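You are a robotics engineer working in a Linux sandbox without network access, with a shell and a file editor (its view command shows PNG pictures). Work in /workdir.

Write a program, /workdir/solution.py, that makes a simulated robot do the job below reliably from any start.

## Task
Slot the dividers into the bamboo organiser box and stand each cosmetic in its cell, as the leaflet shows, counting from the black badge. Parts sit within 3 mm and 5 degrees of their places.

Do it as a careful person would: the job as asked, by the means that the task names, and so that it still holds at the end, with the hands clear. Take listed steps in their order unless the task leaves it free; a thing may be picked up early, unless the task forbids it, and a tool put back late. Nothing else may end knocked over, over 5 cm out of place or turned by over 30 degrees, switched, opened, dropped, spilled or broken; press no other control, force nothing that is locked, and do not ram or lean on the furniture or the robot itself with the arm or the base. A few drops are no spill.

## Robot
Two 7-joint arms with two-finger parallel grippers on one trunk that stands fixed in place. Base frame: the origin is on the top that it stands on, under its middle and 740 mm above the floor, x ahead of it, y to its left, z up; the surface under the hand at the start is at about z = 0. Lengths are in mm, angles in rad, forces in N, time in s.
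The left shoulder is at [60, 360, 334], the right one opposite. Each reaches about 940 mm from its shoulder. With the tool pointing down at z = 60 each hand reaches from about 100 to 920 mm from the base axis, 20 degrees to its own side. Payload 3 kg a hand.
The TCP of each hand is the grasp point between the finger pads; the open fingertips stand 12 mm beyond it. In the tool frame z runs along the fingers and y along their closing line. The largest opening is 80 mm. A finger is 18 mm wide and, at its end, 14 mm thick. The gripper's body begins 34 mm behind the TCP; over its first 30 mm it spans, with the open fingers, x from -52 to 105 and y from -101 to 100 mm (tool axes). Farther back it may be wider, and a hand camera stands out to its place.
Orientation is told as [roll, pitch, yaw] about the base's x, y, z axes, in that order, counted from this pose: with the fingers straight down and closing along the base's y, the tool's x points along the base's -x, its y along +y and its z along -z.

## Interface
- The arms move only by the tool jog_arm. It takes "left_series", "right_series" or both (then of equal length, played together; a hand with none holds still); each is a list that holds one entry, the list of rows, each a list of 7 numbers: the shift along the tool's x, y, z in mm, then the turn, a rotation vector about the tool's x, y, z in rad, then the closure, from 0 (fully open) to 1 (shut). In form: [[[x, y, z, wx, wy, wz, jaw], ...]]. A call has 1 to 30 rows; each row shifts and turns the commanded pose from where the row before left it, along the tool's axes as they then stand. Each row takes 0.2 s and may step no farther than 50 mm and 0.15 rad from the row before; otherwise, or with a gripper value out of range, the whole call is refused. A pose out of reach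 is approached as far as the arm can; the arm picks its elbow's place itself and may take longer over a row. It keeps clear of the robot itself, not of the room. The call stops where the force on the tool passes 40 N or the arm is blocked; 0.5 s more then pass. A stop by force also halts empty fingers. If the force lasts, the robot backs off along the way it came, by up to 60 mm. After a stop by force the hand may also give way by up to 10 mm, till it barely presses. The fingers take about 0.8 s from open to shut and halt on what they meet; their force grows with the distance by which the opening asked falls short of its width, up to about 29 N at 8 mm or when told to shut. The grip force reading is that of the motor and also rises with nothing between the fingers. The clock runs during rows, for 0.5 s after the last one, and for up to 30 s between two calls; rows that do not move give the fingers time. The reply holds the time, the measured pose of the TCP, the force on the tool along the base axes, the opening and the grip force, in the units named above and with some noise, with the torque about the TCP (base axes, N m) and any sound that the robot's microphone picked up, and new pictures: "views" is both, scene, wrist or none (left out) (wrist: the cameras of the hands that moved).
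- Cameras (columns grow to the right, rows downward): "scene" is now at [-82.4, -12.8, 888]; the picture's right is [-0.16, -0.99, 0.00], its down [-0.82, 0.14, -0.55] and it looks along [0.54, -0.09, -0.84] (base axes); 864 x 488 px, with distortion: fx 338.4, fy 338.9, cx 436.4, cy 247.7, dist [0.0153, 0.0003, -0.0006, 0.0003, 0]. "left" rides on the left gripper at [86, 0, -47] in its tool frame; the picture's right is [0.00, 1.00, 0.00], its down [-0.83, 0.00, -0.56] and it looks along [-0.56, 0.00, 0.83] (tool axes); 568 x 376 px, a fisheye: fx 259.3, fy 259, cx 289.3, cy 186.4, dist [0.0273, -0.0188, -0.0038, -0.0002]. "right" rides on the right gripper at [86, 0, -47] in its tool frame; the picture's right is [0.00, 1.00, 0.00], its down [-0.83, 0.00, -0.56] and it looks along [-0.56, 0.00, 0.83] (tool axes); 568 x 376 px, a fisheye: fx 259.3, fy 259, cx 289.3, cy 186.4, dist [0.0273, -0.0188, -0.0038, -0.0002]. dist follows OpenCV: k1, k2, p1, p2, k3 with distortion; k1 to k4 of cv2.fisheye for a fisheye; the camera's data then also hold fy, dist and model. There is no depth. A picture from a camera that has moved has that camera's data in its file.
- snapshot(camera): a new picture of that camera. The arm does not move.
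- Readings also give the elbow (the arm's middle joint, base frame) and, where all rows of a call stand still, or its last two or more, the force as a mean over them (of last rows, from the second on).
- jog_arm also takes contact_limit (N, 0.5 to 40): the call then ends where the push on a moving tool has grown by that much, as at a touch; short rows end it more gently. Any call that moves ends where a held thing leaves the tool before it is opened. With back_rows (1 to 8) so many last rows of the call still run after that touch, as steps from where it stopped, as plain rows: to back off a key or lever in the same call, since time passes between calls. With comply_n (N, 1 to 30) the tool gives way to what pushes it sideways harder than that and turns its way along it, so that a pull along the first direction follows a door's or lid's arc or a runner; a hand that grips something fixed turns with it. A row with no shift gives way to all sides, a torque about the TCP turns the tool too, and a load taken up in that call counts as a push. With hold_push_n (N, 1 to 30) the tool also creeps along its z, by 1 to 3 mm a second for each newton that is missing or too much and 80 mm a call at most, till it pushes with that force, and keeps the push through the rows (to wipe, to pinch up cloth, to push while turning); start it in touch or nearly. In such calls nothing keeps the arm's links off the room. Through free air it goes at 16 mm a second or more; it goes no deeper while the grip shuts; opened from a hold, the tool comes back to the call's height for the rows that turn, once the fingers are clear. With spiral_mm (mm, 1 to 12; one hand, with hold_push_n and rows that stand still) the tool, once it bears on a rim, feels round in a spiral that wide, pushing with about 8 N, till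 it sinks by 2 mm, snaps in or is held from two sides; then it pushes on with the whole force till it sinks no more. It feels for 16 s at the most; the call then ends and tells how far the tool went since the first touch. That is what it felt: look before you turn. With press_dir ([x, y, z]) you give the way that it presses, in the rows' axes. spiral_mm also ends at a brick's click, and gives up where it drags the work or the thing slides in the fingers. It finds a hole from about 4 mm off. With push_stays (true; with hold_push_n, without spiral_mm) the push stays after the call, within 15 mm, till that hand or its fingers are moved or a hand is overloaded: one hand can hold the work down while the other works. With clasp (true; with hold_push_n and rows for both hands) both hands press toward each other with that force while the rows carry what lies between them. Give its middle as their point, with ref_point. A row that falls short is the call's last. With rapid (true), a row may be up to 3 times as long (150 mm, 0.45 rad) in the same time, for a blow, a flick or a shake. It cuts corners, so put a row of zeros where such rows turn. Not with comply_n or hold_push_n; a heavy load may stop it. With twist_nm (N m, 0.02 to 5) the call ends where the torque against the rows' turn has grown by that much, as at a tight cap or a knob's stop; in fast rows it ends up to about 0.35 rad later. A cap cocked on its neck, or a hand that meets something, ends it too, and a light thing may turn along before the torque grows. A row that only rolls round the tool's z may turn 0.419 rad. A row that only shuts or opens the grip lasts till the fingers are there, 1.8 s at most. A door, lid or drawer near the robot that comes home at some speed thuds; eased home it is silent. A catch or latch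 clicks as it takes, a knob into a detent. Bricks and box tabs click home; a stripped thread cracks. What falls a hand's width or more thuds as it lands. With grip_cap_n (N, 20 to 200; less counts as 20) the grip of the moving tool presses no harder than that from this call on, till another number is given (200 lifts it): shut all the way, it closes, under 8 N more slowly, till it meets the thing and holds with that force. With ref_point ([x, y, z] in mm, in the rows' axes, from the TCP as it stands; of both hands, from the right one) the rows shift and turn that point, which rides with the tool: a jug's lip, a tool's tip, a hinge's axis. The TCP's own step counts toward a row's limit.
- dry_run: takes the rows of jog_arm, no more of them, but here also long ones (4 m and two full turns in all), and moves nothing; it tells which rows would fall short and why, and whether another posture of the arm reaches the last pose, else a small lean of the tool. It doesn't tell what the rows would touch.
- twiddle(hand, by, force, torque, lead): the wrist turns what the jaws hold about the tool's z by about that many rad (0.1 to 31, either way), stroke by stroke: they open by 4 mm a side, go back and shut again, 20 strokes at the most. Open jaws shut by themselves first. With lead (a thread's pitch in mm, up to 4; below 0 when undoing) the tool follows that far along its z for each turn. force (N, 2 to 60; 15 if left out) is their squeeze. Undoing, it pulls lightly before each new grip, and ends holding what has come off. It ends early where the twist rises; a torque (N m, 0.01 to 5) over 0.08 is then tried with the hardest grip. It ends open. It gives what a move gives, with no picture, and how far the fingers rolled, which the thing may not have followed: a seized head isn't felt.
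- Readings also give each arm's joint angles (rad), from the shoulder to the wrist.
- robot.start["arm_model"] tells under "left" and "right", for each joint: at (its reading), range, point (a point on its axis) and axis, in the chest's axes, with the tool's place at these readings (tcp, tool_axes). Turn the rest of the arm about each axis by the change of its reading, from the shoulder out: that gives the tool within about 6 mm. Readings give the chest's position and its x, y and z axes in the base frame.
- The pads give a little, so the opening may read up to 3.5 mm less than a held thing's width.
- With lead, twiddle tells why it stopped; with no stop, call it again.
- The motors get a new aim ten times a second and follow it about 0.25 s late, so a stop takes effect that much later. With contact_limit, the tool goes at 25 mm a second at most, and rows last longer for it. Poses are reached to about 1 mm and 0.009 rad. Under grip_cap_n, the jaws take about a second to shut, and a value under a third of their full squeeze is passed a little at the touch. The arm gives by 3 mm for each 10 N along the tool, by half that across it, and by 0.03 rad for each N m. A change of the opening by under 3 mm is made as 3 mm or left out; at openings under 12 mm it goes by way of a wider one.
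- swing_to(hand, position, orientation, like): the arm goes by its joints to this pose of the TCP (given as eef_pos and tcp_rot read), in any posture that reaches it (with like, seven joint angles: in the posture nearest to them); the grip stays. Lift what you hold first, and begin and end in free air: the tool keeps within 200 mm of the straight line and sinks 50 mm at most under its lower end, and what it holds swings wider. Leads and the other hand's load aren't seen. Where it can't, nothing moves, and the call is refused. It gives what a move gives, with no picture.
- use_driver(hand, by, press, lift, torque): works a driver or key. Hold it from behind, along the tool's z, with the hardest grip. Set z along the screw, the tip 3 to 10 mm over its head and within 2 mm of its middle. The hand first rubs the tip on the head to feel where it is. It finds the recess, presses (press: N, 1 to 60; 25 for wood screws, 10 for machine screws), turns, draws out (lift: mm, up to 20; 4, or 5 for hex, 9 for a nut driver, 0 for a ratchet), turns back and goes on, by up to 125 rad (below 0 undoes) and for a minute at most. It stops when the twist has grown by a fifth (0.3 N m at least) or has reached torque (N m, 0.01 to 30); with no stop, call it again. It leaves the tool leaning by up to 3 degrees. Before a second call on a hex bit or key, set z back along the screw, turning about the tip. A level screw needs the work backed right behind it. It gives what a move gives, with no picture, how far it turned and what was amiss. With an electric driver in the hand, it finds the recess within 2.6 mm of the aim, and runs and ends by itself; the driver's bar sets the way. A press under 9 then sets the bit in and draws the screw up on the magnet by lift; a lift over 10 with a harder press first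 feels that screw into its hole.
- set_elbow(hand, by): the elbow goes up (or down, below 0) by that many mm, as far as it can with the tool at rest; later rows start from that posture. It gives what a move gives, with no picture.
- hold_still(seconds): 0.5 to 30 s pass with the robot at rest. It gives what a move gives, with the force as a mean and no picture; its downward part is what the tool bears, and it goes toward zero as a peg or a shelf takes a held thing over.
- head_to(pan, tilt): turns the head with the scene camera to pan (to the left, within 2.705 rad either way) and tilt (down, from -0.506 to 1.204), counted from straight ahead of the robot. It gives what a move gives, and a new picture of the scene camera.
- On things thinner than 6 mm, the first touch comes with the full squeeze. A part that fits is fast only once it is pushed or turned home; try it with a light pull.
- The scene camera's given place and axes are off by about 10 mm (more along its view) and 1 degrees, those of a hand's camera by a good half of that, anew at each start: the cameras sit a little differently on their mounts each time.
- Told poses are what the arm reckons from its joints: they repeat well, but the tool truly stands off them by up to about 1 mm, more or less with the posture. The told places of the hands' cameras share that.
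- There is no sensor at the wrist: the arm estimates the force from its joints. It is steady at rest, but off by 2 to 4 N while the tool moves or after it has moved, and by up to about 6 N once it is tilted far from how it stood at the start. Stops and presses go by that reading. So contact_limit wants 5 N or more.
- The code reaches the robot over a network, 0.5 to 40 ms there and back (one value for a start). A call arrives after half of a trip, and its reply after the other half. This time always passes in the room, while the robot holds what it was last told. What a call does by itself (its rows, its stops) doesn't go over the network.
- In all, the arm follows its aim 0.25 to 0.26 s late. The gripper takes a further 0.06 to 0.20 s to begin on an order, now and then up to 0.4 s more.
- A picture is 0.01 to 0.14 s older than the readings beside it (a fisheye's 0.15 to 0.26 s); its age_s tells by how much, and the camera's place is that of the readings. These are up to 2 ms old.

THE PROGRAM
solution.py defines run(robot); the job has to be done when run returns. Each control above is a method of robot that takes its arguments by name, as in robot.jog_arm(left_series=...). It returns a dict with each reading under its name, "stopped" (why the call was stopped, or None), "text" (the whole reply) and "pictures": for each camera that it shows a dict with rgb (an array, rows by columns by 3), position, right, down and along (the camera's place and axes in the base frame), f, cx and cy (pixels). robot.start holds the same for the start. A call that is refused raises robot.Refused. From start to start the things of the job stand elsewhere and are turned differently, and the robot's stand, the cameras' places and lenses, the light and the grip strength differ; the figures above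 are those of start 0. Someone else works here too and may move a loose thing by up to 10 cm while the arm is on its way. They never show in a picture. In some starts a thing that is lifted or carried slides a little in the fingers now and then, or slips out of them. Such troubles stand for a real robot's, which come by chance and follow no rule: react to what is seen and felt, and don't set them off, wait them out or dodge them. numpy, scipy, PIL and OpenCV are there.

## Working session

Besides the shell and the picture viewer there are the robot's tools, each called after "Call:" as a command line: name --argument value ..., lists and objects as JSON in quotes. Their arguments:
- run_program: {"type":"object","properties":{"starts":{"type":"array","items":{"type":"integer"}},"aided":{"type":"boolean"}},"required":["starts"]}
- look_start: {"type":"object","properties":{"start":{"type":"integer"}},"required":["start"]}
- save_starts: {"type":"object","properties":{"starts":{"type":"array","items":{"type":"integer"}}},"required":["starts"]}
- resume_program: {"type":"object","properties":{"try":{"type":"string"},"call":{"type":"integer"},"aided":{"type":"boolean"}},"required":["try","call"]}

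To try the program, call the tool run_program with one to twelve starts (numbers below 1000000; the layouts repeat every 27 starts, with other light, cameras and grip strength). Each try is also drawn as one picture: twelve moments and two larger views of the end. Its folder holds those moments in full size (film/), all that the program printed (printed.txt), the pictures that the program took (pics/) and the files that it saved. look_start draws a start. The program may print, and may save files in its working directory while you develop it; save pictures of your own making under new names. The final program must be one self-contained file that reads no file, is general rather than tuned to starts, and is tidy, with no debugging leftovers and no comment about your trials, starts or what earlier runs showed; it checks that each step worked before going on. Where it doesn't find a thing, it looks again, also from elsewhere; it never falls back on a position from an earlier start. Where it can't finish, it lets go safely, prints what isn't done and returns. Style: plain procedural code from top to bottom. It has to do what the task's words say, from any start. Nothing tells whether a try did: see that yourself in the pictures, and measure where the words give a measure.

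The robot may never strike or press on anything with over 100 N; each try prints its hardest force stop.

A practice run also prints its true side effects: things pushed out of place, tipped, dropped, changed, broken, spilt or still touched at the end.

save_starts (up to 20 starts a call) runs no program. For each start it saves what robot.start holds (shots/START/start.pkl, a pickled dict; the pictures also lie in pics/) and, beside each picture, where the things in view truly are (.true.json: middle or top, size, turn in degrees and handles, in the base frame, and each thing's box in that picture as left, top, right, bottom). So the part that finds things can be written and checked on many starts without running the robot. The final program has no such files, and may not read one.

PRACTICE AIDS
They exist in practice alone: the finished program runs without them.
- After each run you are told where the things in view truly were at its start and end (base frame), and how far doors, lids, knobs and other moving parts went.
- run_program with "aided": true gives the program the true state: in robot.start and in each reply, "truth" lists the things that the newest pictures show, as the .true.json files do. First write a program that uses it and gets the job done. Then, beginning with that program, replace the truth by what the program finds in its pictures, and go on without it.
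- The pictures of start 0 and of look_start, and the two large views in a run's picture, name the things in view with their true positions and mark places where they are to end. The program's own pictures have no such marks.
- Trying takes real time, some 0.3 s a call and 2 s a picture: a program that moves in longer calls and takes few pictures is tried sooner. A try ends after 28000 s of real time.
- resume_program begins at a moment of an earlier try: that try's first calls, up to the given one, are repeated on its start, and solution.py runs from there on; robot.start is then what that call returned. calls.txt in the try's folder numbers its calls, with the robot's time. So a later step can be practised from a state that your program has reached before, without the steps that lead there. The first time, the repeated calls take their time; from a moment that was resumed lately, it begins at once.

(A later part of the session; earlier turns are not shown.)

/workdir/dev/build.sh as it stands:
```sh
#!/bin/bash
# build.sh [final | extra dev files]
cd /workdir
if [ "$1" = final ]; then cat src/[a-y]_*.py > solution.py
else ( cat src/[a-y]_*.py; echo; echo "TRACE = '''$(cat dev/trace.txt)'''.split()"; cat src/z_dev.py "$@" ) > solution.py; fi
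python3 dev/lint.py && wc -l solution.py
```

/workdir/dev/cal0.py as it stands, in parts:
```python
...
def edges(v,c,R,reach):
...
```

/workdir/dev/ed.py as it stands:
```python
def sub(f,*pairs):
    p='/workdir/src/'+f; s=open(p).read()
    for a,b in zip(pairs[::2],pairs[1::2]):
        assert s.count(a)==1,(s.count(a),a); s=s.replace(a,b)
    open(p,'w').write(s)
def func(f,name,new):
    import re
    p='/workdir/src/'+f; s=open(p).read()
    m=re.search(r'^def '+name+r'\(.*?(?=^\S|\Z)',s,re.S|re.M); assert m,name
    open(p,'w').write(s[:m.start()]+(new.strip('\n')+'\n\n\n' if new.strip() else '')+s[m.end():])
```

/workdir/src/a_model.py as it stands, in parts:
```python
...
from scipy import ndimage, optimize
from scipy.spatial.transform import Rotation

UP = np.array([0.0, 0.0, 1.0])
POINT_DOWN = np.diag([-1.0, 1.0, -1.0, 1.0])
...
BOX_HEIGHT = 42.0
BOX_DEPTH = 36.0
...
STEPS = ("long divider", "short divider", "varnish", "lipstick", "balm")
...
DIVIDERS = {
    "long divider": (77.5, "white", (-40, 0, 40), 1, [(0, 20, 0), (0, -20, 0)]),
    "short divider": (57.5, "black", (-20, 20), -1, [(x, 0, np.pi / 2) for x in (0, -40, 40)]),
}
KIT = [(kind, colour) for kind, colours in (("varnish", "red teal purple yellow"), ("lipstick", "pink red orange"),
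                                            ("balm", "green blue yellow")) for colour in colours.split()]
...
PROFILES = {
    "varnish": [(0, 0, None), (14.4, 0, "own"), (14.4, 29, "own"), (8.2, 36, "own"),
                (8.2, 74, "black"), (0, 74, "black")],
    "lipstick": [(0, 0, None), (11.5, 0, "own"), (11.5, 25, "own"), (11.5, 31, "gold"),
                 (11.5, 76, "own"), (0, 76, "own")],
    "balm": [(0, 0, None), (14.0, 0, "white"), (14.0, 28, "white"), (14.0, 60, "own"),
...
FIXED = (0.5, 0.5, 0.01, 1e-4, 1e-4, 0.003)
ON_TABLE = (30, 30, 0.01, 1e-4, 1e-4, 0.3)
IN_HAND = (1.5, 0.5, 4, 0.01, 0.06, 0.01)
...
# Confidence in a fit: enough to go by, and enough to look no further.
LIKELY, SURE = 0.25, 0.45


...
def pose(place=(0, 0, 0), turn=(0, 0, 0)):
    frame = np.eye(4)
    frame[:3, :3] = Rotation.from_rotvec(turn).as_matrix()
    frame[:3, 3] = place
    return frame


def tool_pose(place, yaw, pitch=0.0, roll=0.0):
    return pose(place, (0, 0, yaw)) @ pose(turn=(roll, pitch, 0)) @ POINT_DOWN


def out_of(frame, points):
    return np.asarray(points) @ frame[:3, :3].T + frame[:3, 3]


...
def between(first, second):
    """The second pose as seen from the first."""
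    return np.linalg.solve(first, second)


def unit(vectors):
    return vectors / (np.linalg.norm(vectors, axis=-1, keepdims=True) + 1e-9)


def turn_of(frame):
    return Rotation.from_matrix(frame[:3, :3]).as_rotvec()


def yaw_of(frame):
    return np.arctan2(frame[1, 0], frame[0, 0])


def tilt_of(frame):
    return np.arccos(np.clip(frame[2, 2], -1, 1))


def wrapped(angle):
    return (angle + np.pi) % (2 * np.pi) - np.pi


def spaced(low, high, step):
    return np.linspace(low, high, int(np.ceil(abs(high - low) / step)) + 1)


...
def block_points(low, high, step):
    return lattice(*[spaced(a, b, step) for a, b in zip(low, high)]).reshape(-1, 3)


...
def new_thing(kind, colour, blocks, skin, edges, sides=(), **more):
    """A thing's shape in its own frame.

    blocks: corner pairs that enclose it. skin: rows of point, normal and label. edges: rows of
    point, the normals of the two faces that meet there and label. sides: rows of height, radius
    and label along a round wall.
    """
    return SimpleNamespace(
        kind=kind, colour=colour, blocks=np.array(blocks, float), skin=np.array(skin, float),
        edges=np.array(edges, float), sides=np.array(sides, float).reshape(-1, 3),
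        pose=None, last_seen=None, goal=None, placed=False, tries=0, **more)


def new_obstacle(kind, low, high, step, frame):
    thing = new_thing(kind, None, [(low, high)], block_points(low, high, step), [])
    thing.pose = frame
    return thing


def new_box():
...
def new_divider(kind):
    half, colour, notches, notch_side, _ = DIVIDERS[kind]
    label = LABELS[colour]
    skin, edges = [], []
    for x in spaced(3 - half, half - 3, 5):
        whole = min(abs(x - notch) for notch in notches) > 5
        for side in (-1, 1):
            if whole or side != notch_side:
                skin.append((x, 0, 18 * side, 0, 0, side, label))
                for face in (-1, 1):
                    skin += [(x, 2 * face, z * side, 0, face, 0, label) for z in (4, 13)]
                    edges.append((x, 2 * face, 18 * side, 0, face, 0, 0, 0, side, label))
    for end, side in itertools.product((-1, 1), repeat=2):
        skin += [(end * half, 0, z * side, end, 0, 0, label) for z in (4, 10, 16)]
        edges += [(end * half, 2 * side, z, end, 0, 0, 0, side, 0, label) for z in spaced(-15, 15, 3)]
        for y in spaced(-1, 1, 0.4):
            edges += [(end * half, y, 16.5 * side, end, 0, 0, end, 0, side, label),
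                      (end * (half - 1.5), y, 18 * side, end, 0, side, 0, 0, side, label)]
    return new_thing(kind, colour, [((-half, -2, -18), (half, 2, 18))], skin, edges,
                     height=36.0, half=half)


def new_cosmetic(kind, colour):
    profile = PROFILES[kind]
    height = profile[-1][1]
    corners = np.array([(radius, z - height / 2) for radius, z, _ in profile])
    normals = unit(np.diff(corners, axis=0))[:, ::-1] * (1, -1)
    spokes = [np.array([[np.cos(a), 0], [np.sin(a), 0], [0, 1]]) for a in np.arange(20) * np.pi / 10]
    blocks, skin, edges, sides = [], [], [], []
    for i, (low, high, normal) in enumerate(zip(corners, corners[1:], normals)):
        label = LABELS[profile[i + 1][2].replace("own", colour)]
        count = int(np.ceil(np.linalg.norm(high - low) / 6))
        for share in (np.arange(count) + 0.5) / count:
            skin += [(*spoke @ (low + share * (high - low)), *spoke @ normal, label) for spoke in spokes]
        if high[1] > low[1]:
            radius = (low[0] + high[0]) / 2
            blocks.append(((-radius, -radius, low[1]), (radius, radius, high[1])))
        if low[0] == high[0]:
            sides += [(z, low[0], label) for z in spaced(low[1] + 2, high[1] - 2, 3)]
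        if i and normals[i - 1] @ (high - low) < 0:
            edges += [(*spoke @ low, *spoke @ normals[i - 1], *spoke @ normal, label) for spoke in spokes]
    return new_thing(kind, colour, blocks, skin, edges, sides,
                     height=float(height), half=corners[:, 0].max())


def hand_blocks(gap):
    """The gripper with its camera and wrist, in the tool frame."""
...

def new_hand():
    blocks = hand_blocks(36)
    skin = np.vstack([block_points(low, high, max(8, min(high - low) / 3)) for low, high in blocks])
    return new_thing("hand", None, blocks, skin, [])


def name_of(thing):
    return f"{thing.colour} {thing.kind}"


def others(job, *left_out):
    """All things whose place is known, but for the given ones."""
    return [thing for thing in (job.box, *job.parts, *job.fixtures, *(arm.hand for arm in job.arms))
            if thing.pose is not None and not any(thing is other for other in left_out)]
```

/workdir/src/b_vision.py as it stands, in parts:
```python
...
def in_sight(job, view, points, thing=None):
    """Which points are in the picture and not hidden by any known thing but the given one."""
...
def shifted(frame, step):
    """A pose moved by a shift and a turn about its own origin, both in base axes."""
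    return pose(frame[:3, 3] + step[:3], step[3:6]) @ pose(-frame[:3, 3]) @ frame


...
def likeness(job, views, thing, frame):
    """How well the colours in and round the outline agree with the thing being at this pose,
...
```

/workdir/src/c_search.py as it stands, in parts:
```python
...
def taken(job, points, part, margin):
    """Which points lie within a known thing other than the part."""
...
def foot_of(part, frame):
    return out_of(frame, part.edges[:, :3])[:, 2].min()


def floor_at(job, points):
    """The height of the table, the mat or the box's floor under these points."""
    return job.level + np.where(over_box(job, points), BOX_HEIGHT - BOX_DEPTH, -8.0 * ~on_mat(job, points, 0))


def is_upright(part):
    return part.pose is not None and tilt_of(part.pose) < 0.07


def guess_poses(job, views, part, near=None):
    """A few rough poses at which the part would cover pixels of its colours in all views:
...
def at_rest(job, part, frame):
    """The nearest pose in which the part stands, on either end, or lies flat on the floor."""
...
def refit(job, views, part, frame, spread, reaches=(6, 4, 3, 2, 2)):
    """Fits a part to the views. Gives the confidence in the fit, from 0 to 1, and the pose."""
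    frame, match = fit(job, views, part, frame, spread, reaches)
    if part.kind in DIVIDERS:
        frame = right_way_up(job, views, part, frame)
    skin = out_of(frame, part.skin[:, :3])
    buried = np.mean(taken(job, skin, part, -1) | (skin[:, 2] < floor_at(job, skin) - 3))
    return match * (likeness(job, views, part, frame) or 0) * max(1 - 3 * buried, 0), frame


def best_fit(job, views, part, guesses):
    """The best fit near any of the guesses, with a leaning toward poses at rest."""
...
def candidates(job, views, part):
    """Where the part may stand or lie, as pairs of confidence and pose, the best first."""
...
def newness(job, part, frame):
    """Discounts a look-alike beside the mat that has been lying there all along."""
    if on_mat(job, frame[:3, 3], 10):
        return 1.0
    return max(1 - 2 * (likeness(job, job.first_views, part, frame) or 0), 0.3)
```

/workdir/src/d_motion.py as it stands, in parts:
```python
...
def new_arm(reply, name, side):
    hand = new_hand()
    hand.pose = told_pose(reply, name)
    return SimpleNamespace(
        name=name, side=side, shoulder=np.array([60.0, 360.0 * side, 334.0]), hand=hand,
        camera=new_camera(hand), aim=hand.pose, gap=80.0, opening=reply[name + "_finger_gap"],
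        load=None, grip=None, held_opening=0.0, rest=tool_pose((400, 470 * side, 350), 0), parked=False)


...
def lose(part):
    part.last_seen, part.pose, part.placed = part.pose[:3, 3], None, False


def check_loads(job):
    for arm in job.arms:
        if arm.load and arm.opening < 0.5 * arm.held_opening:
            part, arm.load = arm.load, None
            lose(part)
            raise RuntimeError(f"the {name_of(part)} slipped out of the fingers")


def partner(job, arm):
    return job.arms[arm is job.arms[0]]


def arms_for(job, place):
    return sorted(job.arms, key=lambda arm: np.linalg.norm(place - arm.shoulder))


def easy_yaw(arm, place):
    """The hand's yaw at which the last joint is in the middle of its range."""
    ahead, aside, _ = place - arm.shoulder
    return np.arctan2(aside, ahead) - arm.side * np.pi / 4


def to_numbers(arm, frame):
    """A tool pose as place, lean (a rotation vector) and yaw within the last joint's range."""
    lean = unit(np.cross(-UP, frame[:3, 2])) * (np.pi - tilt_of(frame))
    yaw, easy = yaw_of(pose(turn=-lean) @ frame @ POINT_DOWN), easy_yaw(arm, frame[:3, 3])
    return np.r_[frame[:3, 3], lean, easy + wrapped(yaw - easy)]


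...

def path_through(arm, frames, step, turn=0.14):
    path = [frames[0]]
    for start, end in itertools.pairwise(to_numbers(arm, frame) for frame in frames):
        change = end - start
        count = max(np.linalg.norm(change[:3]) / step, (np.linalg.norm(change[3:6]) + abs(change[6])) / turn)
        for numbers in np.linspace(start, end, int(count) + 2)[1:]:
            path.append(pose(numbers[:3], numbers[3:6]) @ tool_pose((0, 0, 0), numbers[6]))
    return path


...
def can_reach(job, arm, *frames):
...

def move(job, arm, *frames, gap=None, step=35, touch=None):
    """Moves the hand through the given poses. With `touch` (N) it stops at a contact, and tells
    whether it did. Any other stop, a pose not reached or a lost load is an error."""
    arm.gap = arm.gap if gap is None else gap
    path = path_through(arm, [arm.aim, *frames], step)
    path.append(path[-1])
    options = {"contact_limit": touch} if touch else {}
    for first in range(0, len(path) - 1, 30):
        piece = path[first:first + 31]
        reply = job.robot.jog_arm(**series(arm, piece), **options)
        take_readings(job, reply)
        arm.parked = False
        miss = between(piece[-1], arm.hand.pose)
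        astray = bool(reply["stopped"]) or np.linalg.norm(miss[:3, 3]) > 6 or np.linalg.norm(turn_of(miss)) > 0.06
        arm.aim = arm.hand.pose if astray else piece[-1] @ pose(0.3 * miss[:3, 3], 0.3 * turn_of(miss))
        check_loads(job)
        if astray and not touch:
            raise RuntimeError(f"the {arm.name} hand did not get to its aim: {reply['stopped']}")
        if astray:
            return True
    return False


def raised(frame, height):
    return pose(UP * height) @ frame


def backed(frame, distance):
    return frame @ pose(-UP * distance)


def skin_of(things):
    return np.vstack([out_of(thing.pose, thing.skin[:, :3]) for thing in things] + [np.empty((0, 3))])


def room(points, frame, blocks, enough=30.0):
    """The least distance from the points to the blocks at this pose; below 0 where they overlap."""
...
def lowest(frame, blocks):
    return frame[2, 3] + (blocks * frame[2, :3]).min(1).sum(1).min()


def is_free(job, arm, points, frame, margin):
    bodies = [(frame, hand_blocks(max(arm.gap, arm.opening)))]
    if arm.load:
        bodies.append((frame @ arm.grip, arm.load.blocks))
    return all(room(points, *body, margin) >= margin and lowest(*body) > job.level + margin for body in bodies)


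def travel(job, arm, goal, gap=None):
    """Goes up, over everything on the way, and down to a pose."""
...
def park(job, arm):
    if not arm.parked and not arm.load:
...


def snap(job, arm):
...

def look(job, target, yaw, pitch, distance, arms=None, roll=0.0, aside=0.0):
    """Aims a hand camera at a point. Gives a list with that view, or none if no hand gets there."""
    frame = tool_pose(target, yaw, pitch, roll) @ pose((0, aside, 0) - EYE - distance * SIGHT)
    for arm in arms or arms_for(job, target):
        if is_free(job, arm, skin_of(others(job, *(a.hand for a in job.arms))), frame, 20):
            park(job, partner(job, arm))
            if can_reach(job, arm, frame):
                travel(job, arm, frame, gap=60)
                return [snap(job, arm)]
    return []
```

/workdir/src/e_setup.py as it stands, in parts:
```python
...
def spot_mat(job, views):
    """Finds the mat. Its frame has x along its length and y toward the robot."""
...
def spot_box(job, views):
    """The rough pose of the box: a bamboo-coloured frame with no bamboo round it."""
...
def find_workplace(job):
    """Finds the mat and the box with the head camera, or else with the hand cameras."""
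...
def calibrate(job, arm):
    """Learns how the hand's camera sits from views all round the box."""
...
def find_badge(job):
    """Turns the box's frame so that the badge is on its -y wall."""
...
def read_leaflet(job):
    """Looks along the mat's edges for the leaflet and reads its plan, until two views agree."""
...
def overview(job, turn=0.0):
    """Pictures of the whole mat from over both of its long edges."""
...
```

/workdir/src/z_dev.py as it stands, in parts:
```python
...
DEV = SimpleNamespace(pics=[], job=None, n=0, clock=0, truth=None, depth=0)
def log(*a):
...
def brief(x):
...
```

```bash
cd /workdir && python3 - <<'E'
exec(open('dev/ed.py').read())
sub('c_search.py','''    skin = out_of(frame, part.skin[:, :3])
    buried = np.mean(taken(job, skin, part, -1) | (skin[:, 2] < floor_at(job, skin) - 3))''','''    core = out_of(frame, part.skin[:, :3] - 2 * part.skin[:, 3:6])
    buried = np.mean(taken(job, core, part, 0.5) | (core[:, 2] < floor_at(job, core) - 1))''')
sub('a_model.py','height=36.0, half=half)','height=36.0, half=half, neck=4.0)','half=corners[:, 0].max())','half=corners[:, 0].max(), neck=2 * sides[-1][1])')
sub('d_motion.py','''def is_free(job, arm, points, frame, margin):''','''def obstacles(job, *left_out):
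    """Points on all known things but the hands and the given ones."""
    return skin_of(others(job, *left_out, *(arm.hand for arm in job.arms)))


def is_free(job, arm, points, frame, margin):''','skin_of(others(job, *(a.hand for a in job.arms)))','obstacles(job)')
E
cat > src/f_watch.py <<'E'
# ---------------------------------------------------------------- keeping track of things

def close_views(job, place, yaw=0.0, distance=190):
    """Pictures of a place from four sides."""
    easy = easy_yaw(arms_for(job, place)[0], place)
    yaws = sorted(yaw + np.arange(4) * np.pi / 2, key=lambda angle: wrapped(angle - easy))
    return [view for angle in yaws
            for view in look(job, place, angle, -0.15, distance) or look(job, place, angle, 0.15, distance + 30)]


def track_box(job, views, start=None):
    """Follows the box, and the parts in it, to where the pictures show it."""
    box = job.box
    frame, match = fit(job, views, box, box.pose if start is None else start, ON_TABLE)
    if match < 0.5:
        return False
    for part in job.parts:
        if part.placed:
            part.pose = frame @ between(box.pose, part.pose)
    box.pose = frame
    return True


def find_box_again(job, views):
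    rough = spot_box(job, views)
    if rough is not None:
        rough = rough @ pose(turn=(0, 0, np.pi * (rough[:3, 0] @ job.box.pose[:3, 0] < 0)))
    if rough is None or not track_box(job, views, rough):
        raise RuntimeError("the box was not found again")
    if not any(part.placed for part in job.parts):
        find_badge(job)


def locate(job, views, part):
    """Finds a part in the overview, and looks from close by unless it plainly stands there."""
    found = candidates(job, views, part)
    if found and found[0][0] > SURE and tilt_of(found[0][1]) < 0.07:
        part.pose = found[0][1]
        return
    places = [frame[:3, 3] for confidence, frame in found[:3] if confidence > 0.05]
    if part.last_seen is not None:
        places.insert(sum(confidence > LIKELY for confidence, _ in found[:3]), part.last_seen)
    best, visited = LIKELY, []
    for place in (*places, job.box.pose[:3, 3]):
        place = np.array([*place[:2], job.level + 20])
        if best > SURE or any(np.linalg.norm(place - earlier) < 50 for earlier in visited):
            continue
        visited.append(place)
        near = close_views(job, place)
        guesses = guess_poses(job, near, part, place) if len(near) > 1 else []
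        confidence, frame = best_fit(job, near, part, guesses)
        if confidence > best and confidence * newness(job, part, frame) > best:
            best, part.pose = confidence, frame


def survey(job):
    """Looks over the whole mat and finds whatever is not where it was."""
    views = overview(job, job.dice.uniform(-0.25, 0.25))
    if not views or not track_box(job, views):
        find_box_again(job, views)
    if not job.first_views:
        job.first_views = views
        spot_mat(job, views)
    for part in job.parts:
        if part.pose is not None and not part.placed:
            if refit(job, views, part, part.pose, FIXED, [2])[0] < LIKELY:
                lose(part)
    for part in reversed(job.parts):
        if part.pose is None and part.tries < MOST_TRIES:
            locate(job, views, part)


def check_surroundings(job, view):
    """Raises an error if the picture shows that something is no longer where it was."""
    for thing in (job.box, *job.parts):
        if thing.pose is None or thing.placed or any(thing is arm.load for arm in job.arms):
            continue
        points = out_of(thing.pose, thing.edges[::3, :3])
        if np.linalg.norm(points[0] - view.pose[:3, 3]) < 280 and in_sight(job, view, points, thing).mean() > 0.8:
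            if thing is job.box:
                there = fit(job, [view], thing, thing.pose, ON_TABLE, (4, 2))[1] > 0.35
            else:
                there = (likeness(job, [view], thing, thing.pose) or 1) > 0.12
            if not there and thing.doubted < 3:
                thing.doubted += 1
                raise RuntimeError(f"the {name_of(thing)} is not where it was")


def add_holders(job):
    """Makes obstacles of the little blocks in which the dividers stand."""
    for part in job.parts:
        if part.kind in DIVIDERS and is_upright(part):
            job.fixtures += [new_obstacle("holder", (x - 5, y - 2.5, -18), (x + 5, y + 2.5, -6), 4, part.pose)
                             for x in (-41, 41) for y in (-5.5, 5.5)]


def misplacement(job, part):
    """How far a part is from its place, as a share of what is allowed."""
    error = between(job.box.pose @ part.goal, part.pose)
    return max(np.linalg.norm(error[:3, 3]) / 3.0, tilt_of(error) / np.radians(5))


def confirm(job, views, part):
    """Checks in the pictures whether a part that was let go at its place sits there."""
    seat = job.box.pose @ part.goal
    if part.kind in DIVIDERS:
        part.pose = seat
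        return fit(job, views, part, seat, FIXED, (2, 2))[1] > 0.5
    confidence, part.pose = refit(job, views, part, seat, ON_TABLE, (10, 6, 4, 2, 2))
    return confidence > LIKELY and misplacement(job, part) < 0.7


def inspect(job, parts):
    """Looks at the box from all sides and notes which of these parts sit in their places."""
    box = job.box
    views = close_views(job, box.pose[:3, 3] + 15 * UP, yaw_of(box.pose) + 0.45, 200)
    if not views or not track_box(job, views):
        raise RuntimeError("the box is not where it was")
    for view in views:
        frame, match = fit(job, [view], box, box.pose, ON_TABLE, (3, 2, 2))
        if match > 0.5:
            view.pose = box.pose @ between(frame, view.pose)
    for part in parts:
        part.placed = confirm(job, views, part)


E
cat > src/g_handle.py <<'E'
# ---------------------------------------------------------------- picking up and putting down

def new_grip(frame, width, cost, from_top=False):
    """A way to hold a part: the tool's pose in the part's frame and the width between the fingers."""
    return SimpleNamespace(frame=frame, width=width, cost=cost, from_top=from_top, gap=None, room=None)


def top_grips(part, aside=()):
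    if part.kind in DIVIDERS:
        return [new_grip(tool_pose((x, 0, 15), yaw), part.neck, abs(x) / 10, True)
                for x in (0, *aside) for yaw in (0, np.pi)]
    return [new_grip(tool_pose((0, 0, part.height / 2 - 6), yaw), part.neck, 0, True)
            for yaw in np.arange(24) * np.pi / 12]


def swept_hand(gap):
    """The space that the hand needs to come in along its fingers."""
    return hand_blocks(gap) - [(0, 0, 70), (0, 0, 0)]


def rank_grips(job, part, frame, grips, extras=(22, 12, 7)):
    """Gives each grip its opening and its room. Lists those that are free, the best first."""
    points, free = obstacles(job, part), []
    for grip in grips:
        tool = frame @ grip.frame
        for extra in extras:
            grip.gap = min(grip.width + extra, 80)
            above = lowest(tool, hand_blocks(grip.gap)) > floor_at(job, tool[:3, 3]) + 0.4
            grip.room = room(points, tool, swept_hand(grip.gap), 8) if above and tool[2, 2] < -0.6 else None
            if grip.room is not None and grip.room > min(extra / 4, 4):
                free.append(grip)
                break
    return sorted(free, key=grip_cost)


def grip_cost(grip):
    return grip.cost - min(grip.room, (grip.gap - grip.width) / 2)


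def choose_grip(job, part, grips):
    """A hand and a free grip within its reach, or None."""
    grips = rank_grips(job, part, part.pose, grips)
    for arm in arms_for(job, part.pose[:3, 3]):
        easy = easy_yaw(arm, part.pose[:3, 3])
        park(job, partner(job, arm))
        for grip in sorted(grips, key=lambda g: grip_cost(g) + abs(to_numbers(arm, part.pose @ g.frame)[6] - easy))[:12]:
            if can_reach(job, arm, backed(part.pose @ grip.frame, 80), part.pose @ grip.frame):
                return arm, grip
    return None


def close_on(job, arm, part, grip):
    """Hovers before a part, corrects the aim from a picture, goes in and grips it."""
    giver = partner(job, arm)
    travel(job, arm, backed(part.pose @ grip.frame, 80), gap=grip.gap)
    view = snap(job, arm)
    check_surroundings(job, view)
    if giver.load:
        frame, match = fit(job, [view], part, part.pose, (3, 1, 3, 0.02, 0.1, 0.02), axes=giver.aim[:3, :3])
        giver.grip = between(giver.hand.pose, frame)
    else:
        frame, match = max((fit(job, [view], part, part.pose, (3, 3, *ON_TABLE[2:5], 0.05), reaches)
                            for reaches in ((3, 2, 2), (10, 6, 4, 2, 2))), key=lambda found: found[1])
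    if match < 0.5 or (likeness(job, [view], part, frame) or 1) < 0.2:
        raise RuntimeError(f"the {name_of(part)} is not where it was")
    part.pose, part.placed = frame, False
    tool = frame @ grip.frame
    move(job, arm, backed(tool, 8), tool, step=5, touch=12)
    offset = between(arm.hand.pose, tool)[:3, 3]
    if offset[2] > 4:
        raise RuntimeError(f"the hand met something on its way to the {name_of(part)}")
    move(job, arm, gap=0)
    if not max(grip.width - 5, 2) < arm.opening < grip.width + 3:
        move(job, arm, gap=grip.gap)
        raise RuntimeError(f"the fingers missed the {name_of(part)}")
    arm.load, arm.held_opening = part, arm.opening
    arm.grip = pose(offset * (1, 0, 1)) @ np.linalg.inv(grip.frame)


def pick_up(job, arm, part, grip):
    close_on(job, arm, part, grip)
    move(job, arm, raised(arm.aim, max(job.level + 55 - foot_of(part, part.pose), 25)), step=12)


def let_go(job, arm, rise=75):
    arm.load = None
    move(job, arm, gap=min(arm.held_opening + 11, 80))
    move(job, arm, backed(arm.aim, 25), backed(arm.aim, rise), step=12)


def check_grip(job, arm, view):
    """Finds from a picture how the part sits in the fingers, where it may have slid or swivelled."""
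    part, tool = arm.load, arm.hand.pose
    best = 0.0
    for swivel, slide in ((0, 0), (0, 6), (0.12, 0), (-0.12, 0), (0.25, 0), (-0.25, 0), (0, 12)):
        start = tool @ pose((0, 0, slide), (0, swivel, 0)) @ arm.grip
        frame, match = fit(job, [view], part, start, IN_HAND, axes=tool[:3, :3])
        if match > best + 0.06:
            best, part.pose = match, frame
        if best > 0.85:
            break
    if best > 0.5:
        arm.grip = between(tool, part.pose)
    part.pose = tool @ arm.grip


def carrying(arm, frame):
    """The tool pose that brings the held part to the given pose."""
    return frame @ np.linalg.inv(arm.grip)


def best_turn(job, arm, seat, turns):
    """Of the turns about the vertical that suit a seat, the one that leaves the hand most room."""
    points, blocks = obstacles(job, arm.load), swept_hand(arm.held_opening + 11)

    def cost(turn):
        tool = carrying(arm, shifted(seat, np.r_[0, 0, 0, UP * turn]))
        return abs(to_numbers(arm, tool)[6] - to_numbers(arm, arm.aim)[6]) - 2 * room(points, tool, blocks, 6)

    for turn in sorted(turns, key=cost):
        if can_reach(job, arm, carrying(arm, shifted(seat, np.r_[0, 0, 0, UP * turn]))):
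            return between(seat, shifted(seat, np.r_[0, 0, 0, UP * turn]))
    raise RuntimeError(f"the place of the {name_of(arm.load)} is out of reach")


def hover_over(job, arm, seat):
    points, tool = obstacles(job, arm.load), carrying(arm, seat)
    height = next((h for h in range(20, 160, 5) if is_free(job, arm, points, raised(tool, h), 12)), 160)
    travel(job, arm, raised(tool, height))


def line_up(job, arm, goal):
    """Brings the held part over its place in the box, checking both in a picture."""
    for _ in range(4):
        hover_over(job, arm, job.box.pose @ goal)
        view = snap(job, arm)
        check_loads(job)
        check_grip(job, arm, view)
        if not track_box(job, [view]):
            move(job, arm, raised(arm.aim, 130))
            find_box_again(job, [snap(job, arm)])
        if np.linalg.norm(between(job.box.pose @ goal, arm.load.pose)[:2, 3]) < 5:
            return job.box.pose @ goal
    raise RuntimeError(f"the {name_of(arm.load)} could not be lined up")


def lower(job, arm, seat):
    """Lowers the held part until it bears, and tells whether that is on its seat."""
    if not move(job, arm, carrying(arm, raised(seat, 6)), step=3.5, touch=10):
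        move(job, arm, carrying(arm, raised(seat, -2)), step=1.5, touch=8)
    if arm.load.pose[2, 3] - seat[2, 3] > 2:
        check_grip(job, arm, snap(job, arm))
    return arm.load.pose[2, 3] - seat[2, 3] < 3


def lead_in(job, arm, seat):
    """Dips one end of a divider into the box, brings it to the wall and then levels the divider."""
    end = np.sign(arm.grip[0, 0])
    corner = np.array([end * arm.load.half, 0, -18])
    steps = [seat @ pose(corner + (end * along, 0, height), (0, end * dip, 0)) @ pose(-corner)
             for along, height, dip in ((-2, 40, 0.07), (-2, 33, 0.07), (0.7, 32, 0.07), (0.5, 31, 0), (0, 26, 0))]
    return not move(job, arm, *(carrying(arm, step) for step in steps), step=2.5, turn=0.02, touch=10)


def put_in(job, arm):
    """Puts the held part into its place in the box and checks that it sits there."""
    part = arm.load
    turns = np.arange(48) * np.pi / 24
    if part.kind in DIVIDERS:
        slots = [pose((x, y, -BOX_DEPTH / 2), UP * yaw) for x, y, yaw in DIVIDERS[part.kind][4]]
        filled = [other.goal for other in job.parts if other.placed]
        part.goal = next(slot for slot in slots if not any(np.allclose(slot, goal) for goal in filled))
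        turns = (0, np.pi)
    goal = part.goal @ best_turn(job, arm, job.box.pose @ part.goal, turns)
    for _ in range(3):
        seat = line_up(job, arm, goal)
        move(job, arm, carrying(arm, raised(seat, part.pose[2, 3] - seat[2, 3])), step=5)
        if (part.kind not in DIVIDERS or lead_in(job, arm, seat)) and lower(job, arm, seat):
            let_go(job, arm)
            view = snap(job, arm)
            part.placed = track_box(job, [view]) and confirm(job, [view], part)
            if not part.placed:
                inspect(job, [part])
            if not part.placed:
                raise RuntimeError(f"the {name_of(part)} does not sit in its place")
            return
        move(job, arm, raised(arm.aim, 50), step=8)
    raise RuntimeError(f"the {name_of(part)} does not go in")


def free_spot(job, part, away_from=None):
    """A point on the mat with much room round it, near the part."""
    grid = out_of(job.mat, block_points((*(70 - job.mat_half), 0), (*(job.mat_half - 70), 0), 10))
    points = obstacles(job, part)
    low = points[:, 2] < job.level + 15
    space = np.minimum(KDTree(points[~low, :2]).query(grid[:, :2])[0], 1.2 * KDTree(points[low, :2]).query(grid[:, :2])[0])
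    if away_from is not None:
        space = np.minimum(space, np.linalg.norm((grid - away_from)[:, :2], axis=1) - 85)
    return grid[np.argmax(np.minimum(space, part.half + 55) - 0.03 * np.linalg.norm(grid - part.pose[:3, 3], axis=1))]


def set_down(job, arm, attitude, away_from=None):
    """Puts the held part on a free spot of the mat, standing or lying as the given pose suggests."""
    part = arm.load
    seat = at_rest(job, part, pose(free_spot(job, part, away_from), turn_of(attitude)))
    seat = seat @ best_turn(job, arm, seat, np.arange(24) * np.pi / 12)
    hover_over(job, arm, seat)
    check_grip(job, arm, snap(job, arm))
    move(job, arm, carrying(arm, raised(seat, 20)), step=8)
    lower(job, arm, seat)
    let_go(job, arm)
    part.pose = at_rest(job, part, part.pose)


E
cat > src/h_rescue.py <<'E'
# ---------------------------------------------------------------- righting a fallen part

def side_grips(job, part):
    """Grips across a part, each drawn back along the fingers as far as the floor demands."""
    grips = []
    if part.kind in DIVIDERS:
        for x, face, yaw in itertools.product(spaced(11 - part.half, part.half - 11, 12), (-1, 1), (0, np.pi)):
            across = pose((x, 0, 0), (face * np.pi / 2, 0, 0))
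            grips += [(new_grip(across @ tool_pose(UP * 4, yaw, 0, lean), 36.0, 6 * abs(lean)), 7)
                      for lean in (0, -0.2, 0.2)]
            grips += [(new_grip(pose((x, 0, 0), (np.pi * (face < 0), 0, 0)) @ tool_pose(UP * 13, yaw, pitch),
                                4.0, 3 * abs(pitch)), 4) for pitch in (0, -0.75, 0.75)]
    else:
        spin = np.arctan2(part.pose[2, 1], part.pose[2, 0])
        for (z, radius, _), slant, lean, yaw in itertools.product(
                part.sides[2::3], (0, -0.35, 0.35, -0.75, 0.75), (0, -0.3, 0.3, np.pi / 2, np.pi), (0, np.pi)):
            frame = pose(UP * z, UP * (spin + lean)) @ pose(turn=(0, np.pi / 2 + slant, 0)) @ tool_pose(UP, yaw)
            grips.append((new_grip(frame, 2 * radius, 4 * abs(slant) + 4 * np.sin(abs(lean)) + abs(z + 16) / 8), 7))
    for grip, slack in grips:
        tool = part.pose @ grip.frame
        short = floor_at(job, tool[:3, 3]) + 0.6 - lowest(tool, hand_blocks(grip.width + 22))
        grip.frame = backed(grip.frame, np.clip(short / max(-tool[2, 2], 0.1), 0, slack))
    return [grip for grip, _ in grips]


def plan_handover(job, part, grip):
    """For a grip across a fallen part: a giving hand, a pose in the air at which the other hand
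    can take the part by its top, and that second grip. None if there is no such plan."""
    giving_hand = out_of(grip.frame, hand_skin(grip.width))
    seconds = top_grips(part, aside=(-40, -20, -8, 8, 20, 40))
    if seconds[0].frame[:3, 2] @ grip.frame[:3, 2] < -0.75:
        return None
    for second in seconds:
        second.gap = second.width + 22
        second.room = room(giving_hand, second.frame, swept_hand(second.gap), 12)
    seconds = sorted((second for second in seconds if second.room > 5), key=lambda g: g.cost - g.room)
    spot, points = free_spot(job, part), obstacles(job, part)
    for giver in arms_for(job, part.pose[:3, 3]):
        tool = part.pose @ grip.frame
        if not seconds or not can_reach(job, giver, backed(tool, 80), tool):
            continue
        first, second = grip.frame[:3, 2], seconds[0].frame[:3, 2]
        turn = Rotation.align_vectors([-UP, (0, -giver.side, 0)], unit(np.array([first + second, first - second])))[0]
        for second in seconds:
            meeting = pose(out_of(job.mat, (0, 40, 80)), turn.as_rotvec())
            bodies = [(np.eye(4), part.blocks), (grip.frame, swept_hand(60)), (second.frame, swept_hand(60))]
            while meeting[2, 3] < 300 and any(room(points, meeting @ frame, blocks) < 15
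                                              or lowest(meeting @ frame, blocks) < job.level + 15
                                              for frame, blocks in bodies):
                meeting = raised(meeting, 15)
            taking = meeting @ second.frame
            if (meeting[2, 3] < 300 and can_reach(job, partner(job, giver), backed(taking, 80), taking)
                    and can_reach(job, giver, meeting @ grip.frame)):
                return giver, meeting, second
    return None


def stand_up(job, part):
    """Takes one step toward having the part stand free, where it can be gripped by its top."""
    grips = side_grips(job, part)
    free = rank_grips(job, part, part.pose, grips)
    for arm in job.arms:
        park(job, arm)
    for grip in free[:40] if not is_upright(part) else []:
        plan = plan_handover(job, part, grip)
        if plan:
            giver, meeting, second = plan
            taker = partner(job, giver)
            pick_up(job, giver, part, grip)
            travel(job, giver, carrying(giver, meeting))
            close_on(job, taker, part, second)
            let_go(job, giver, 110)
            set_down(job, taker, np.eye(4))
            return
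    if clear_neighbour(job, part, grips):
        return
    choice = choose_grip(job, part, free)
    if choice:
        pick_up(job, choice[0], part, choice[1])
        set_down(job, choice[0], part.pose)
    else:
        raise RuntimeError(f"the {name_of(part)} cannot be gripped")


def clear_neighbour(job, part, grips):
    """Moves aside one of the fewest standing parts that bar a grip. Tells whether there was one."""
    movable = [other for other in job.parts if other is not part and is_upright(other)
               and not (other.placed and other.kind in DIVIDERS)]
    fixed, options = obstacles(job, part, *movable), []
    for grip in grips:
        tool, blocks = part.pose @ grip.frame, swept_hand(grip.width + 12)
        if grip.room is not None and room(fixed, tool, blocks, 3) >= 3:
            barring = [other for other in movable if room(skin_of([other]), tool, blocks, 3) < 3]
            if barring and second_grips(part, grip):
                options.append((grip.cost + sum(10 + 10 * other.placed for other in barring), barring))
    for _, barring in sorted(options, key=lambda option: option[0])[:5]:
        for other in barring:
            choice = choose_grip(job, other, top_grips(other))
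            if choice:
                pick_up(job, choice[0], other, choice[1])
                set_down(job, choice[0], np.eye(4), part.pose[:3, 3])
                return True
    return False


E
python3 - <<'E'
exec(open('/workdir/dev/ed.py').read())
sub('h_rescue.py','''    giving_hand = out_of(grip.frame, hand_skin(grip.width))
    seconds = top_grips(part, aside=(-40, -20, -8, 8, 20, 40))
    if seconds[0].frame[:3, 2] @ grip.frame[:3, 2] < -0.75:
        return None
    for second in seconds:
        second.gap = second.width + 22
        second.room = room(giving_hand, second.frame, swept_hand(second.gap), 12)
    seconds = sorted((second for second in seconds if second.room > 5), key=lambda g: g.cost - g.room)
    spot, points = free_spot(job, part), obstacles(job, part)
''','''    seconds, points = second_grips(part, grip), obstacles(job, part)
''','''def plan_handover(''','''def second_grips(part, grip):
    """The grips by the top that are free while the other hand holds the part, the best first."""
    if grip.frame[2, 2] > 0.75:
        return []
    holding_hand = out_of(grip.frame, hand_skin(grip.width))
    seconds = top_grips(part, aside=(-40, -20, -8, 8, 20, 40))
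    for second in seconds:
        second.gap = second.width + 22
        second.room = room(holding_hand, second.frame, swept_hand(second.gap), 11)
    return sorted((second for second in seconds if second.room > 5), key=grip_cost)


def plan_handover(''')
func('a_model.py','new_hand','''
def hand_skin(gap):
    return np.vstack([block_points(low, high, max(8, min(high - low) / 4)) for low, high in hand_blocks(gap)])
''')
sub('a_model.py','tries=0,','tries=0, doubted=0,','LIKELY, SURE = 0.25, 0.45\n','LIKELY, SURE = 0.25, 0.42\nMOST_TRIES = 10\n','from scipy.spatial.t','from scipy.spatial import KDTree\nfrom scipy.spatial.t')
sub('d_motion.py','hand = new_hand()','hand = new_thing("hand", None, hand_blocks(30), hand_skin(36), [])','gap=None, step=35, touch','gap=None, step=35, turn=0.14, touch','[arm.aim, *frames], step)','[arm.aim, *frames], step, turn)','frames, step, turn=0.14)','frames, step, turn)')
s=open('/workdir/src/g_handle.py').read().replace(', from_top=False','').replace(' from_top=from_top,','').replace('/ 10, True)','/ 10)').replace('0, True)','0)'); open('/workdir/src/g_handle.py','w').write(s)
E
cat > src/y_run.py <<'E'
# ---------------------------------------------------------------- the job

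def prepare(job):
    find_workplace(job)
    job.box.pose[2, 3] = np.mean([calibrate(job, arm) for arm in job.arms])
    job.level = job.mat[2, 3] = job.box.pose[2, 3] - BOX_HEIGHT
    find_badge(job)
    cosmetics = [part for part in job.parts if part.kind in PROFILES]
    for part, cell in zip(cosmetics, read_leaflet(job)):
        part.goal = pose((*cell, part.height / 2 - BOX_DEPTH))
    survey(job)
    add_holders(job)


def deal_with(job, part):
    """Puts a part into the box, or does the next thing that is needed for that."""
    if part.pose is None:
        raise RuntimeError(f"the {name_of(part)} is not in sight")
    if not is_upright(part):
        views = close_views(job, part.pose[:3, 3], yaw_of(part.pose) + 0.4, 170)
        confidence, frame = best_fit(job, views, part, [part.pose] if views else [])
        if confidence < LIKELY:
            lose(part)
            raise RuntimeError(f"the {name_of(part)} is not where it was")
        part.pose = frame
    choice = choose_grip(job, part, top_grips(part))
    if choice:
        arm, grip = choice
        pick_up(job, arm, part, grip)
        put_in(job, arm)
    else:
        stand_up(job, part)


def free_hands(job):
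    """Draws the hands back from whatever they are at, and puts down what they hold."""
    for arm in sorted(job.arms, key=lambda arm: bool(arm.load)):
        if not arm.parked and not is_free(job, arm, skin_of(others(job, arm.hand, arm.load)), arm.aim, 40):
            move(job, arm, raised(arm.aim, 60) if arm.load else backed(arm.aim, 80), step=12)
        if arm.load:
            set_down(job, arm, POINT_DOWN @ arm.grip)
        if arm.aim[2, 3] < job.level + 150:
            move(job, arm, raised(arm.aim, job.level + 160 - arm.aim[2, 3]))


def attempt(job, action, *arguments):
    """Runs an action and tells whether it went through."""
    try:
        action(job, *arguments)
        return True
    except (RuntimeError, job.robot.Refused) as trouble:
        print(f"Setback: {trouble}.")
        return False


def recover(job):
    for _ in range(4):
        if attempt(job, free_hands) and attempt(job, survey):
            return
    raise RuntimeError("the work cannot go on")


def assemble(job):
    """Follows the leaflet's steps in order, and goes over them again if the final look finds a fault."""
    for _ in range(3):
        for kind in STEPS:
            while waiting := [part for part in job.parts
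                              if part.kind == kind and not part.placed and part.tries < MOST_TRIES]:
                part = min(waiting, key=lambda p: (p.tries + 2 * (not is_upright(p)), distance_to_box(job, p)))
                part.tries += 1 if part.pose is not None else 3
                if not attempt(job, deal_with, part):
                    recover(job)
        standing = [part for part in job.parts if part.placed and part.kind in PROFILES]
        if not attempt(job, inspect, standing):
            recover(job)
        elif all(part.placed for part in standing):
            return


def distance_to_box(job, part):
    return np.inf if part.pose is None else np.linalg.norm(part.pose[:3, 3] - job.box.pose[:3, 3])


def run(robot):
    parts = [new_divider(kind) for kind, (*_, slots) in DIVIDERS.items() for _ in slots]
    parts += [new_cosmetic(kind, colour) for kind, colour in KIT]
    job = SimpleNamespace(
        robot=robot, arms=[new_arm(robot.start, "left", 1), new_arm(robot.start, "right", -1)],
        box=new_box(), parts=parts, fixtures=[], level=5.0, mat=None, mat_half=None, first_views=[],
        dice=np.random.default_rng(0))
    if attempt(job, prepare):
        attempt(job, assemble)
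    attempt(job, free_hands)
    for arm in job.arms:
        attempt(job, park, arm)
    missing = [name_of(part) for part in parts if not part.placed]
    print(f"Not in place: {', '.join(missing)}." if missing else "All parts are in place.")
E
cat >> src/z_dev.py <<'E'
NAMES = {'varnish': 'nail varnish', 'lipstick': 'lipstick tube', 'balm': 'balm stick', 'box': 'bamboo organiser box'}
def vs_truth(t):
    if not DEV.truth or t.pose is None: return ''
    c = [q for q in DEV.truth if q['name'] == NAMES.get(t.kind, t.kind)]
    if not c: return ''
    p = t.pose[:3, 3] - (0, 0, 21 * (t.kind == 'box')); q = min(c, key=lambda q: np.linalg.norm(q['centre'] - p))
    return f"err{(p - q['centre']).round(1)} true y{q['yaw']} t{q['tilt']}"
def after(name, pick):
    f = globals()[name]
    def g(*a, **k):
        t = pick(a); del DEV.fits[:]; r = f(*a, **k)
        log('  ', name, brief(t), brief(t.pose), vs_truth(t), '->', brief(r), 'm', np.round(DEV.fits[-4:], 2)); return r
    globals()[name] = g
DEV.fits = []
_fit = fit
def fit(*a, **k):
    r = _fit(*a, **k); DEV.fits.append(r[1]); return r
after('close_on', lambda a: a[2]); after('check_grip', lambda a: a[1].load); after('lower', lambda a: a[1].load); after('confirm', lambda a: a[2]); after('locate', lambda a: a[2])
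E
echo "calibrate read_leaflet survey deal_with inspect free_hands stand_up clear_neighbour set_down best_fit find_box_again prepare" > dev/trace.txt; dev/build.sh
```

```text
unused: ['sys']
1620 solution.py
```

Call:
run_program --starts '[7]' --aided true

```text
start 7: the program ran to its end; ended at 3816 s after 2615 calls; force stops 0; side effects: none; picture: runs/012_start7/film.png
truly, at the start (base frame, mm): bamboo organiser box middle [467.0, -28.0, 29.0], turned 135.0 degrees; long divider middle [672.0, -148.0, 26.0], turned 135.0 degrees; long divider middle [633.0, -187.0, 26.0], turned 135.0 degrees; short divider middle [590.0, -230.0, 26.0], turned 135.0 degrees; short divider middle [552.0, -269.0, 26.0], turned 135.0 degrees; short divider middle [513.0, -308.0, 26.0], turned 135.0 degrees; nail varnish middle [297.0, 113.0, 45.0], turned 135.0 degrees; nail varnish middle [240.0, -42.0, 45.0], turned 135.0 degrees; nail varnish middle [400.0, 117.0, 45.0], turned 135.0 degrees; nail varnish middle [244.0, 60.0, 45.0], turned 135.0 degrees; lipstick tube middle [301.0, 216.0, 46.0], turned 135.0 degrees; lipstick tube middle [293.0, 11.0, 46.0], turned 135.0 degrees; lipstick tube middle [191.0, 7.0, 46.0], turned 135.0 degrees; balm stick middle [194.0, 110.0, 39.0], turned 135.0 degrees; balm stick middle [346.0, 64.0, 39.0], turned 135.0 degrees; balm stick middle [350.0, 166.0, 39.0], turned 135.0 degrees
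truly, at the end (base frame, mm): bamboo organiser box middle [469.0, -30.0, 29.0], turned 135.0 degrees; long divider middle [482.0, -16.0, 32.0], turned 135.0 degrees; long divider middle [454.0, -43.0, 32.0], turned 135.0 degrees; short divider middle [468.0, -29.0, 32.0], turned 44.0 degrees; short divider middle [497.0, -57.0, 32.0], turned -135.0 degrees; short divider middle [440.0, -1.0, 32.0], turned 45.0 degrees; nail varnish middle [484.0, -101.0, 51.0], turned 167.0 degrees; nail varnish middle [456.0, -72.0, 51.0], turned 158.0 degrees; nail varnish middle [426.0, -45.0, 51.0], turned 132.0 degrees; nail varnish middle [399.0, -14.0, 51.0], turned 136.0 degrees; lipstick tube middle [511.0, -72.0, 52.0], turned 136.0 degrees; lipstick tube middle [482.0, -45.0, 52.0], turned 132.0 degrees; lipstick tube middle [326.0, 39.0, 46.0], turned 90.0 degrees; balm stick middle [538.0, -43.0, 45.0], turned -163.0 degrees; balm stick middle [383.0, 111.0, 39.0], turned -68.0 degrees; balm stick middle [454.0, 40.0, 45.0], turned 143.0 degrees
Setback: the left hand did not get to its aim: None.
Setback: the teal varnish does not go in.
Setback: the red varnish does not go in.
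Setback: the teal varnish does not go in.
Setback: the orange lipstick does not go in.
Setback: the orange lipstick does not go in.
Setback: the orange lipstick does not go in.
Setback: the orange lipstick does not go in.
Setback: the orange lipstick does not go in.
Setback: the blue balm does not go in.
Setback: the yellow balm does not sit in its place.
Setback: the hand met something on its way to the green balm.
Setback: the yellow balm does not go in.
Setback: the blue balm does not go in.
Setback: the hand met something on its way to the green balm.
Setback: the blue balm does not go in.
Setback: the yellow balm does not go in.
Setback: the hand met something on its way to the green balm.
Setback: the blue balm does not go in.
Setback: the blue balm does not go in.
Setback: the blue balm does not go in.
Setback: the blue balm does not go in.
Setback: the blue balm does not go in.
Setback: the blue balm does not go in.
Setback: the blue balm does not go in.
Setback: the orange lipstick does not go in.
Setback: the orange lipstick does not go in.
Setback: the orange lipstick does not go in.
Not in place: orange lipstick, blue balm.
```

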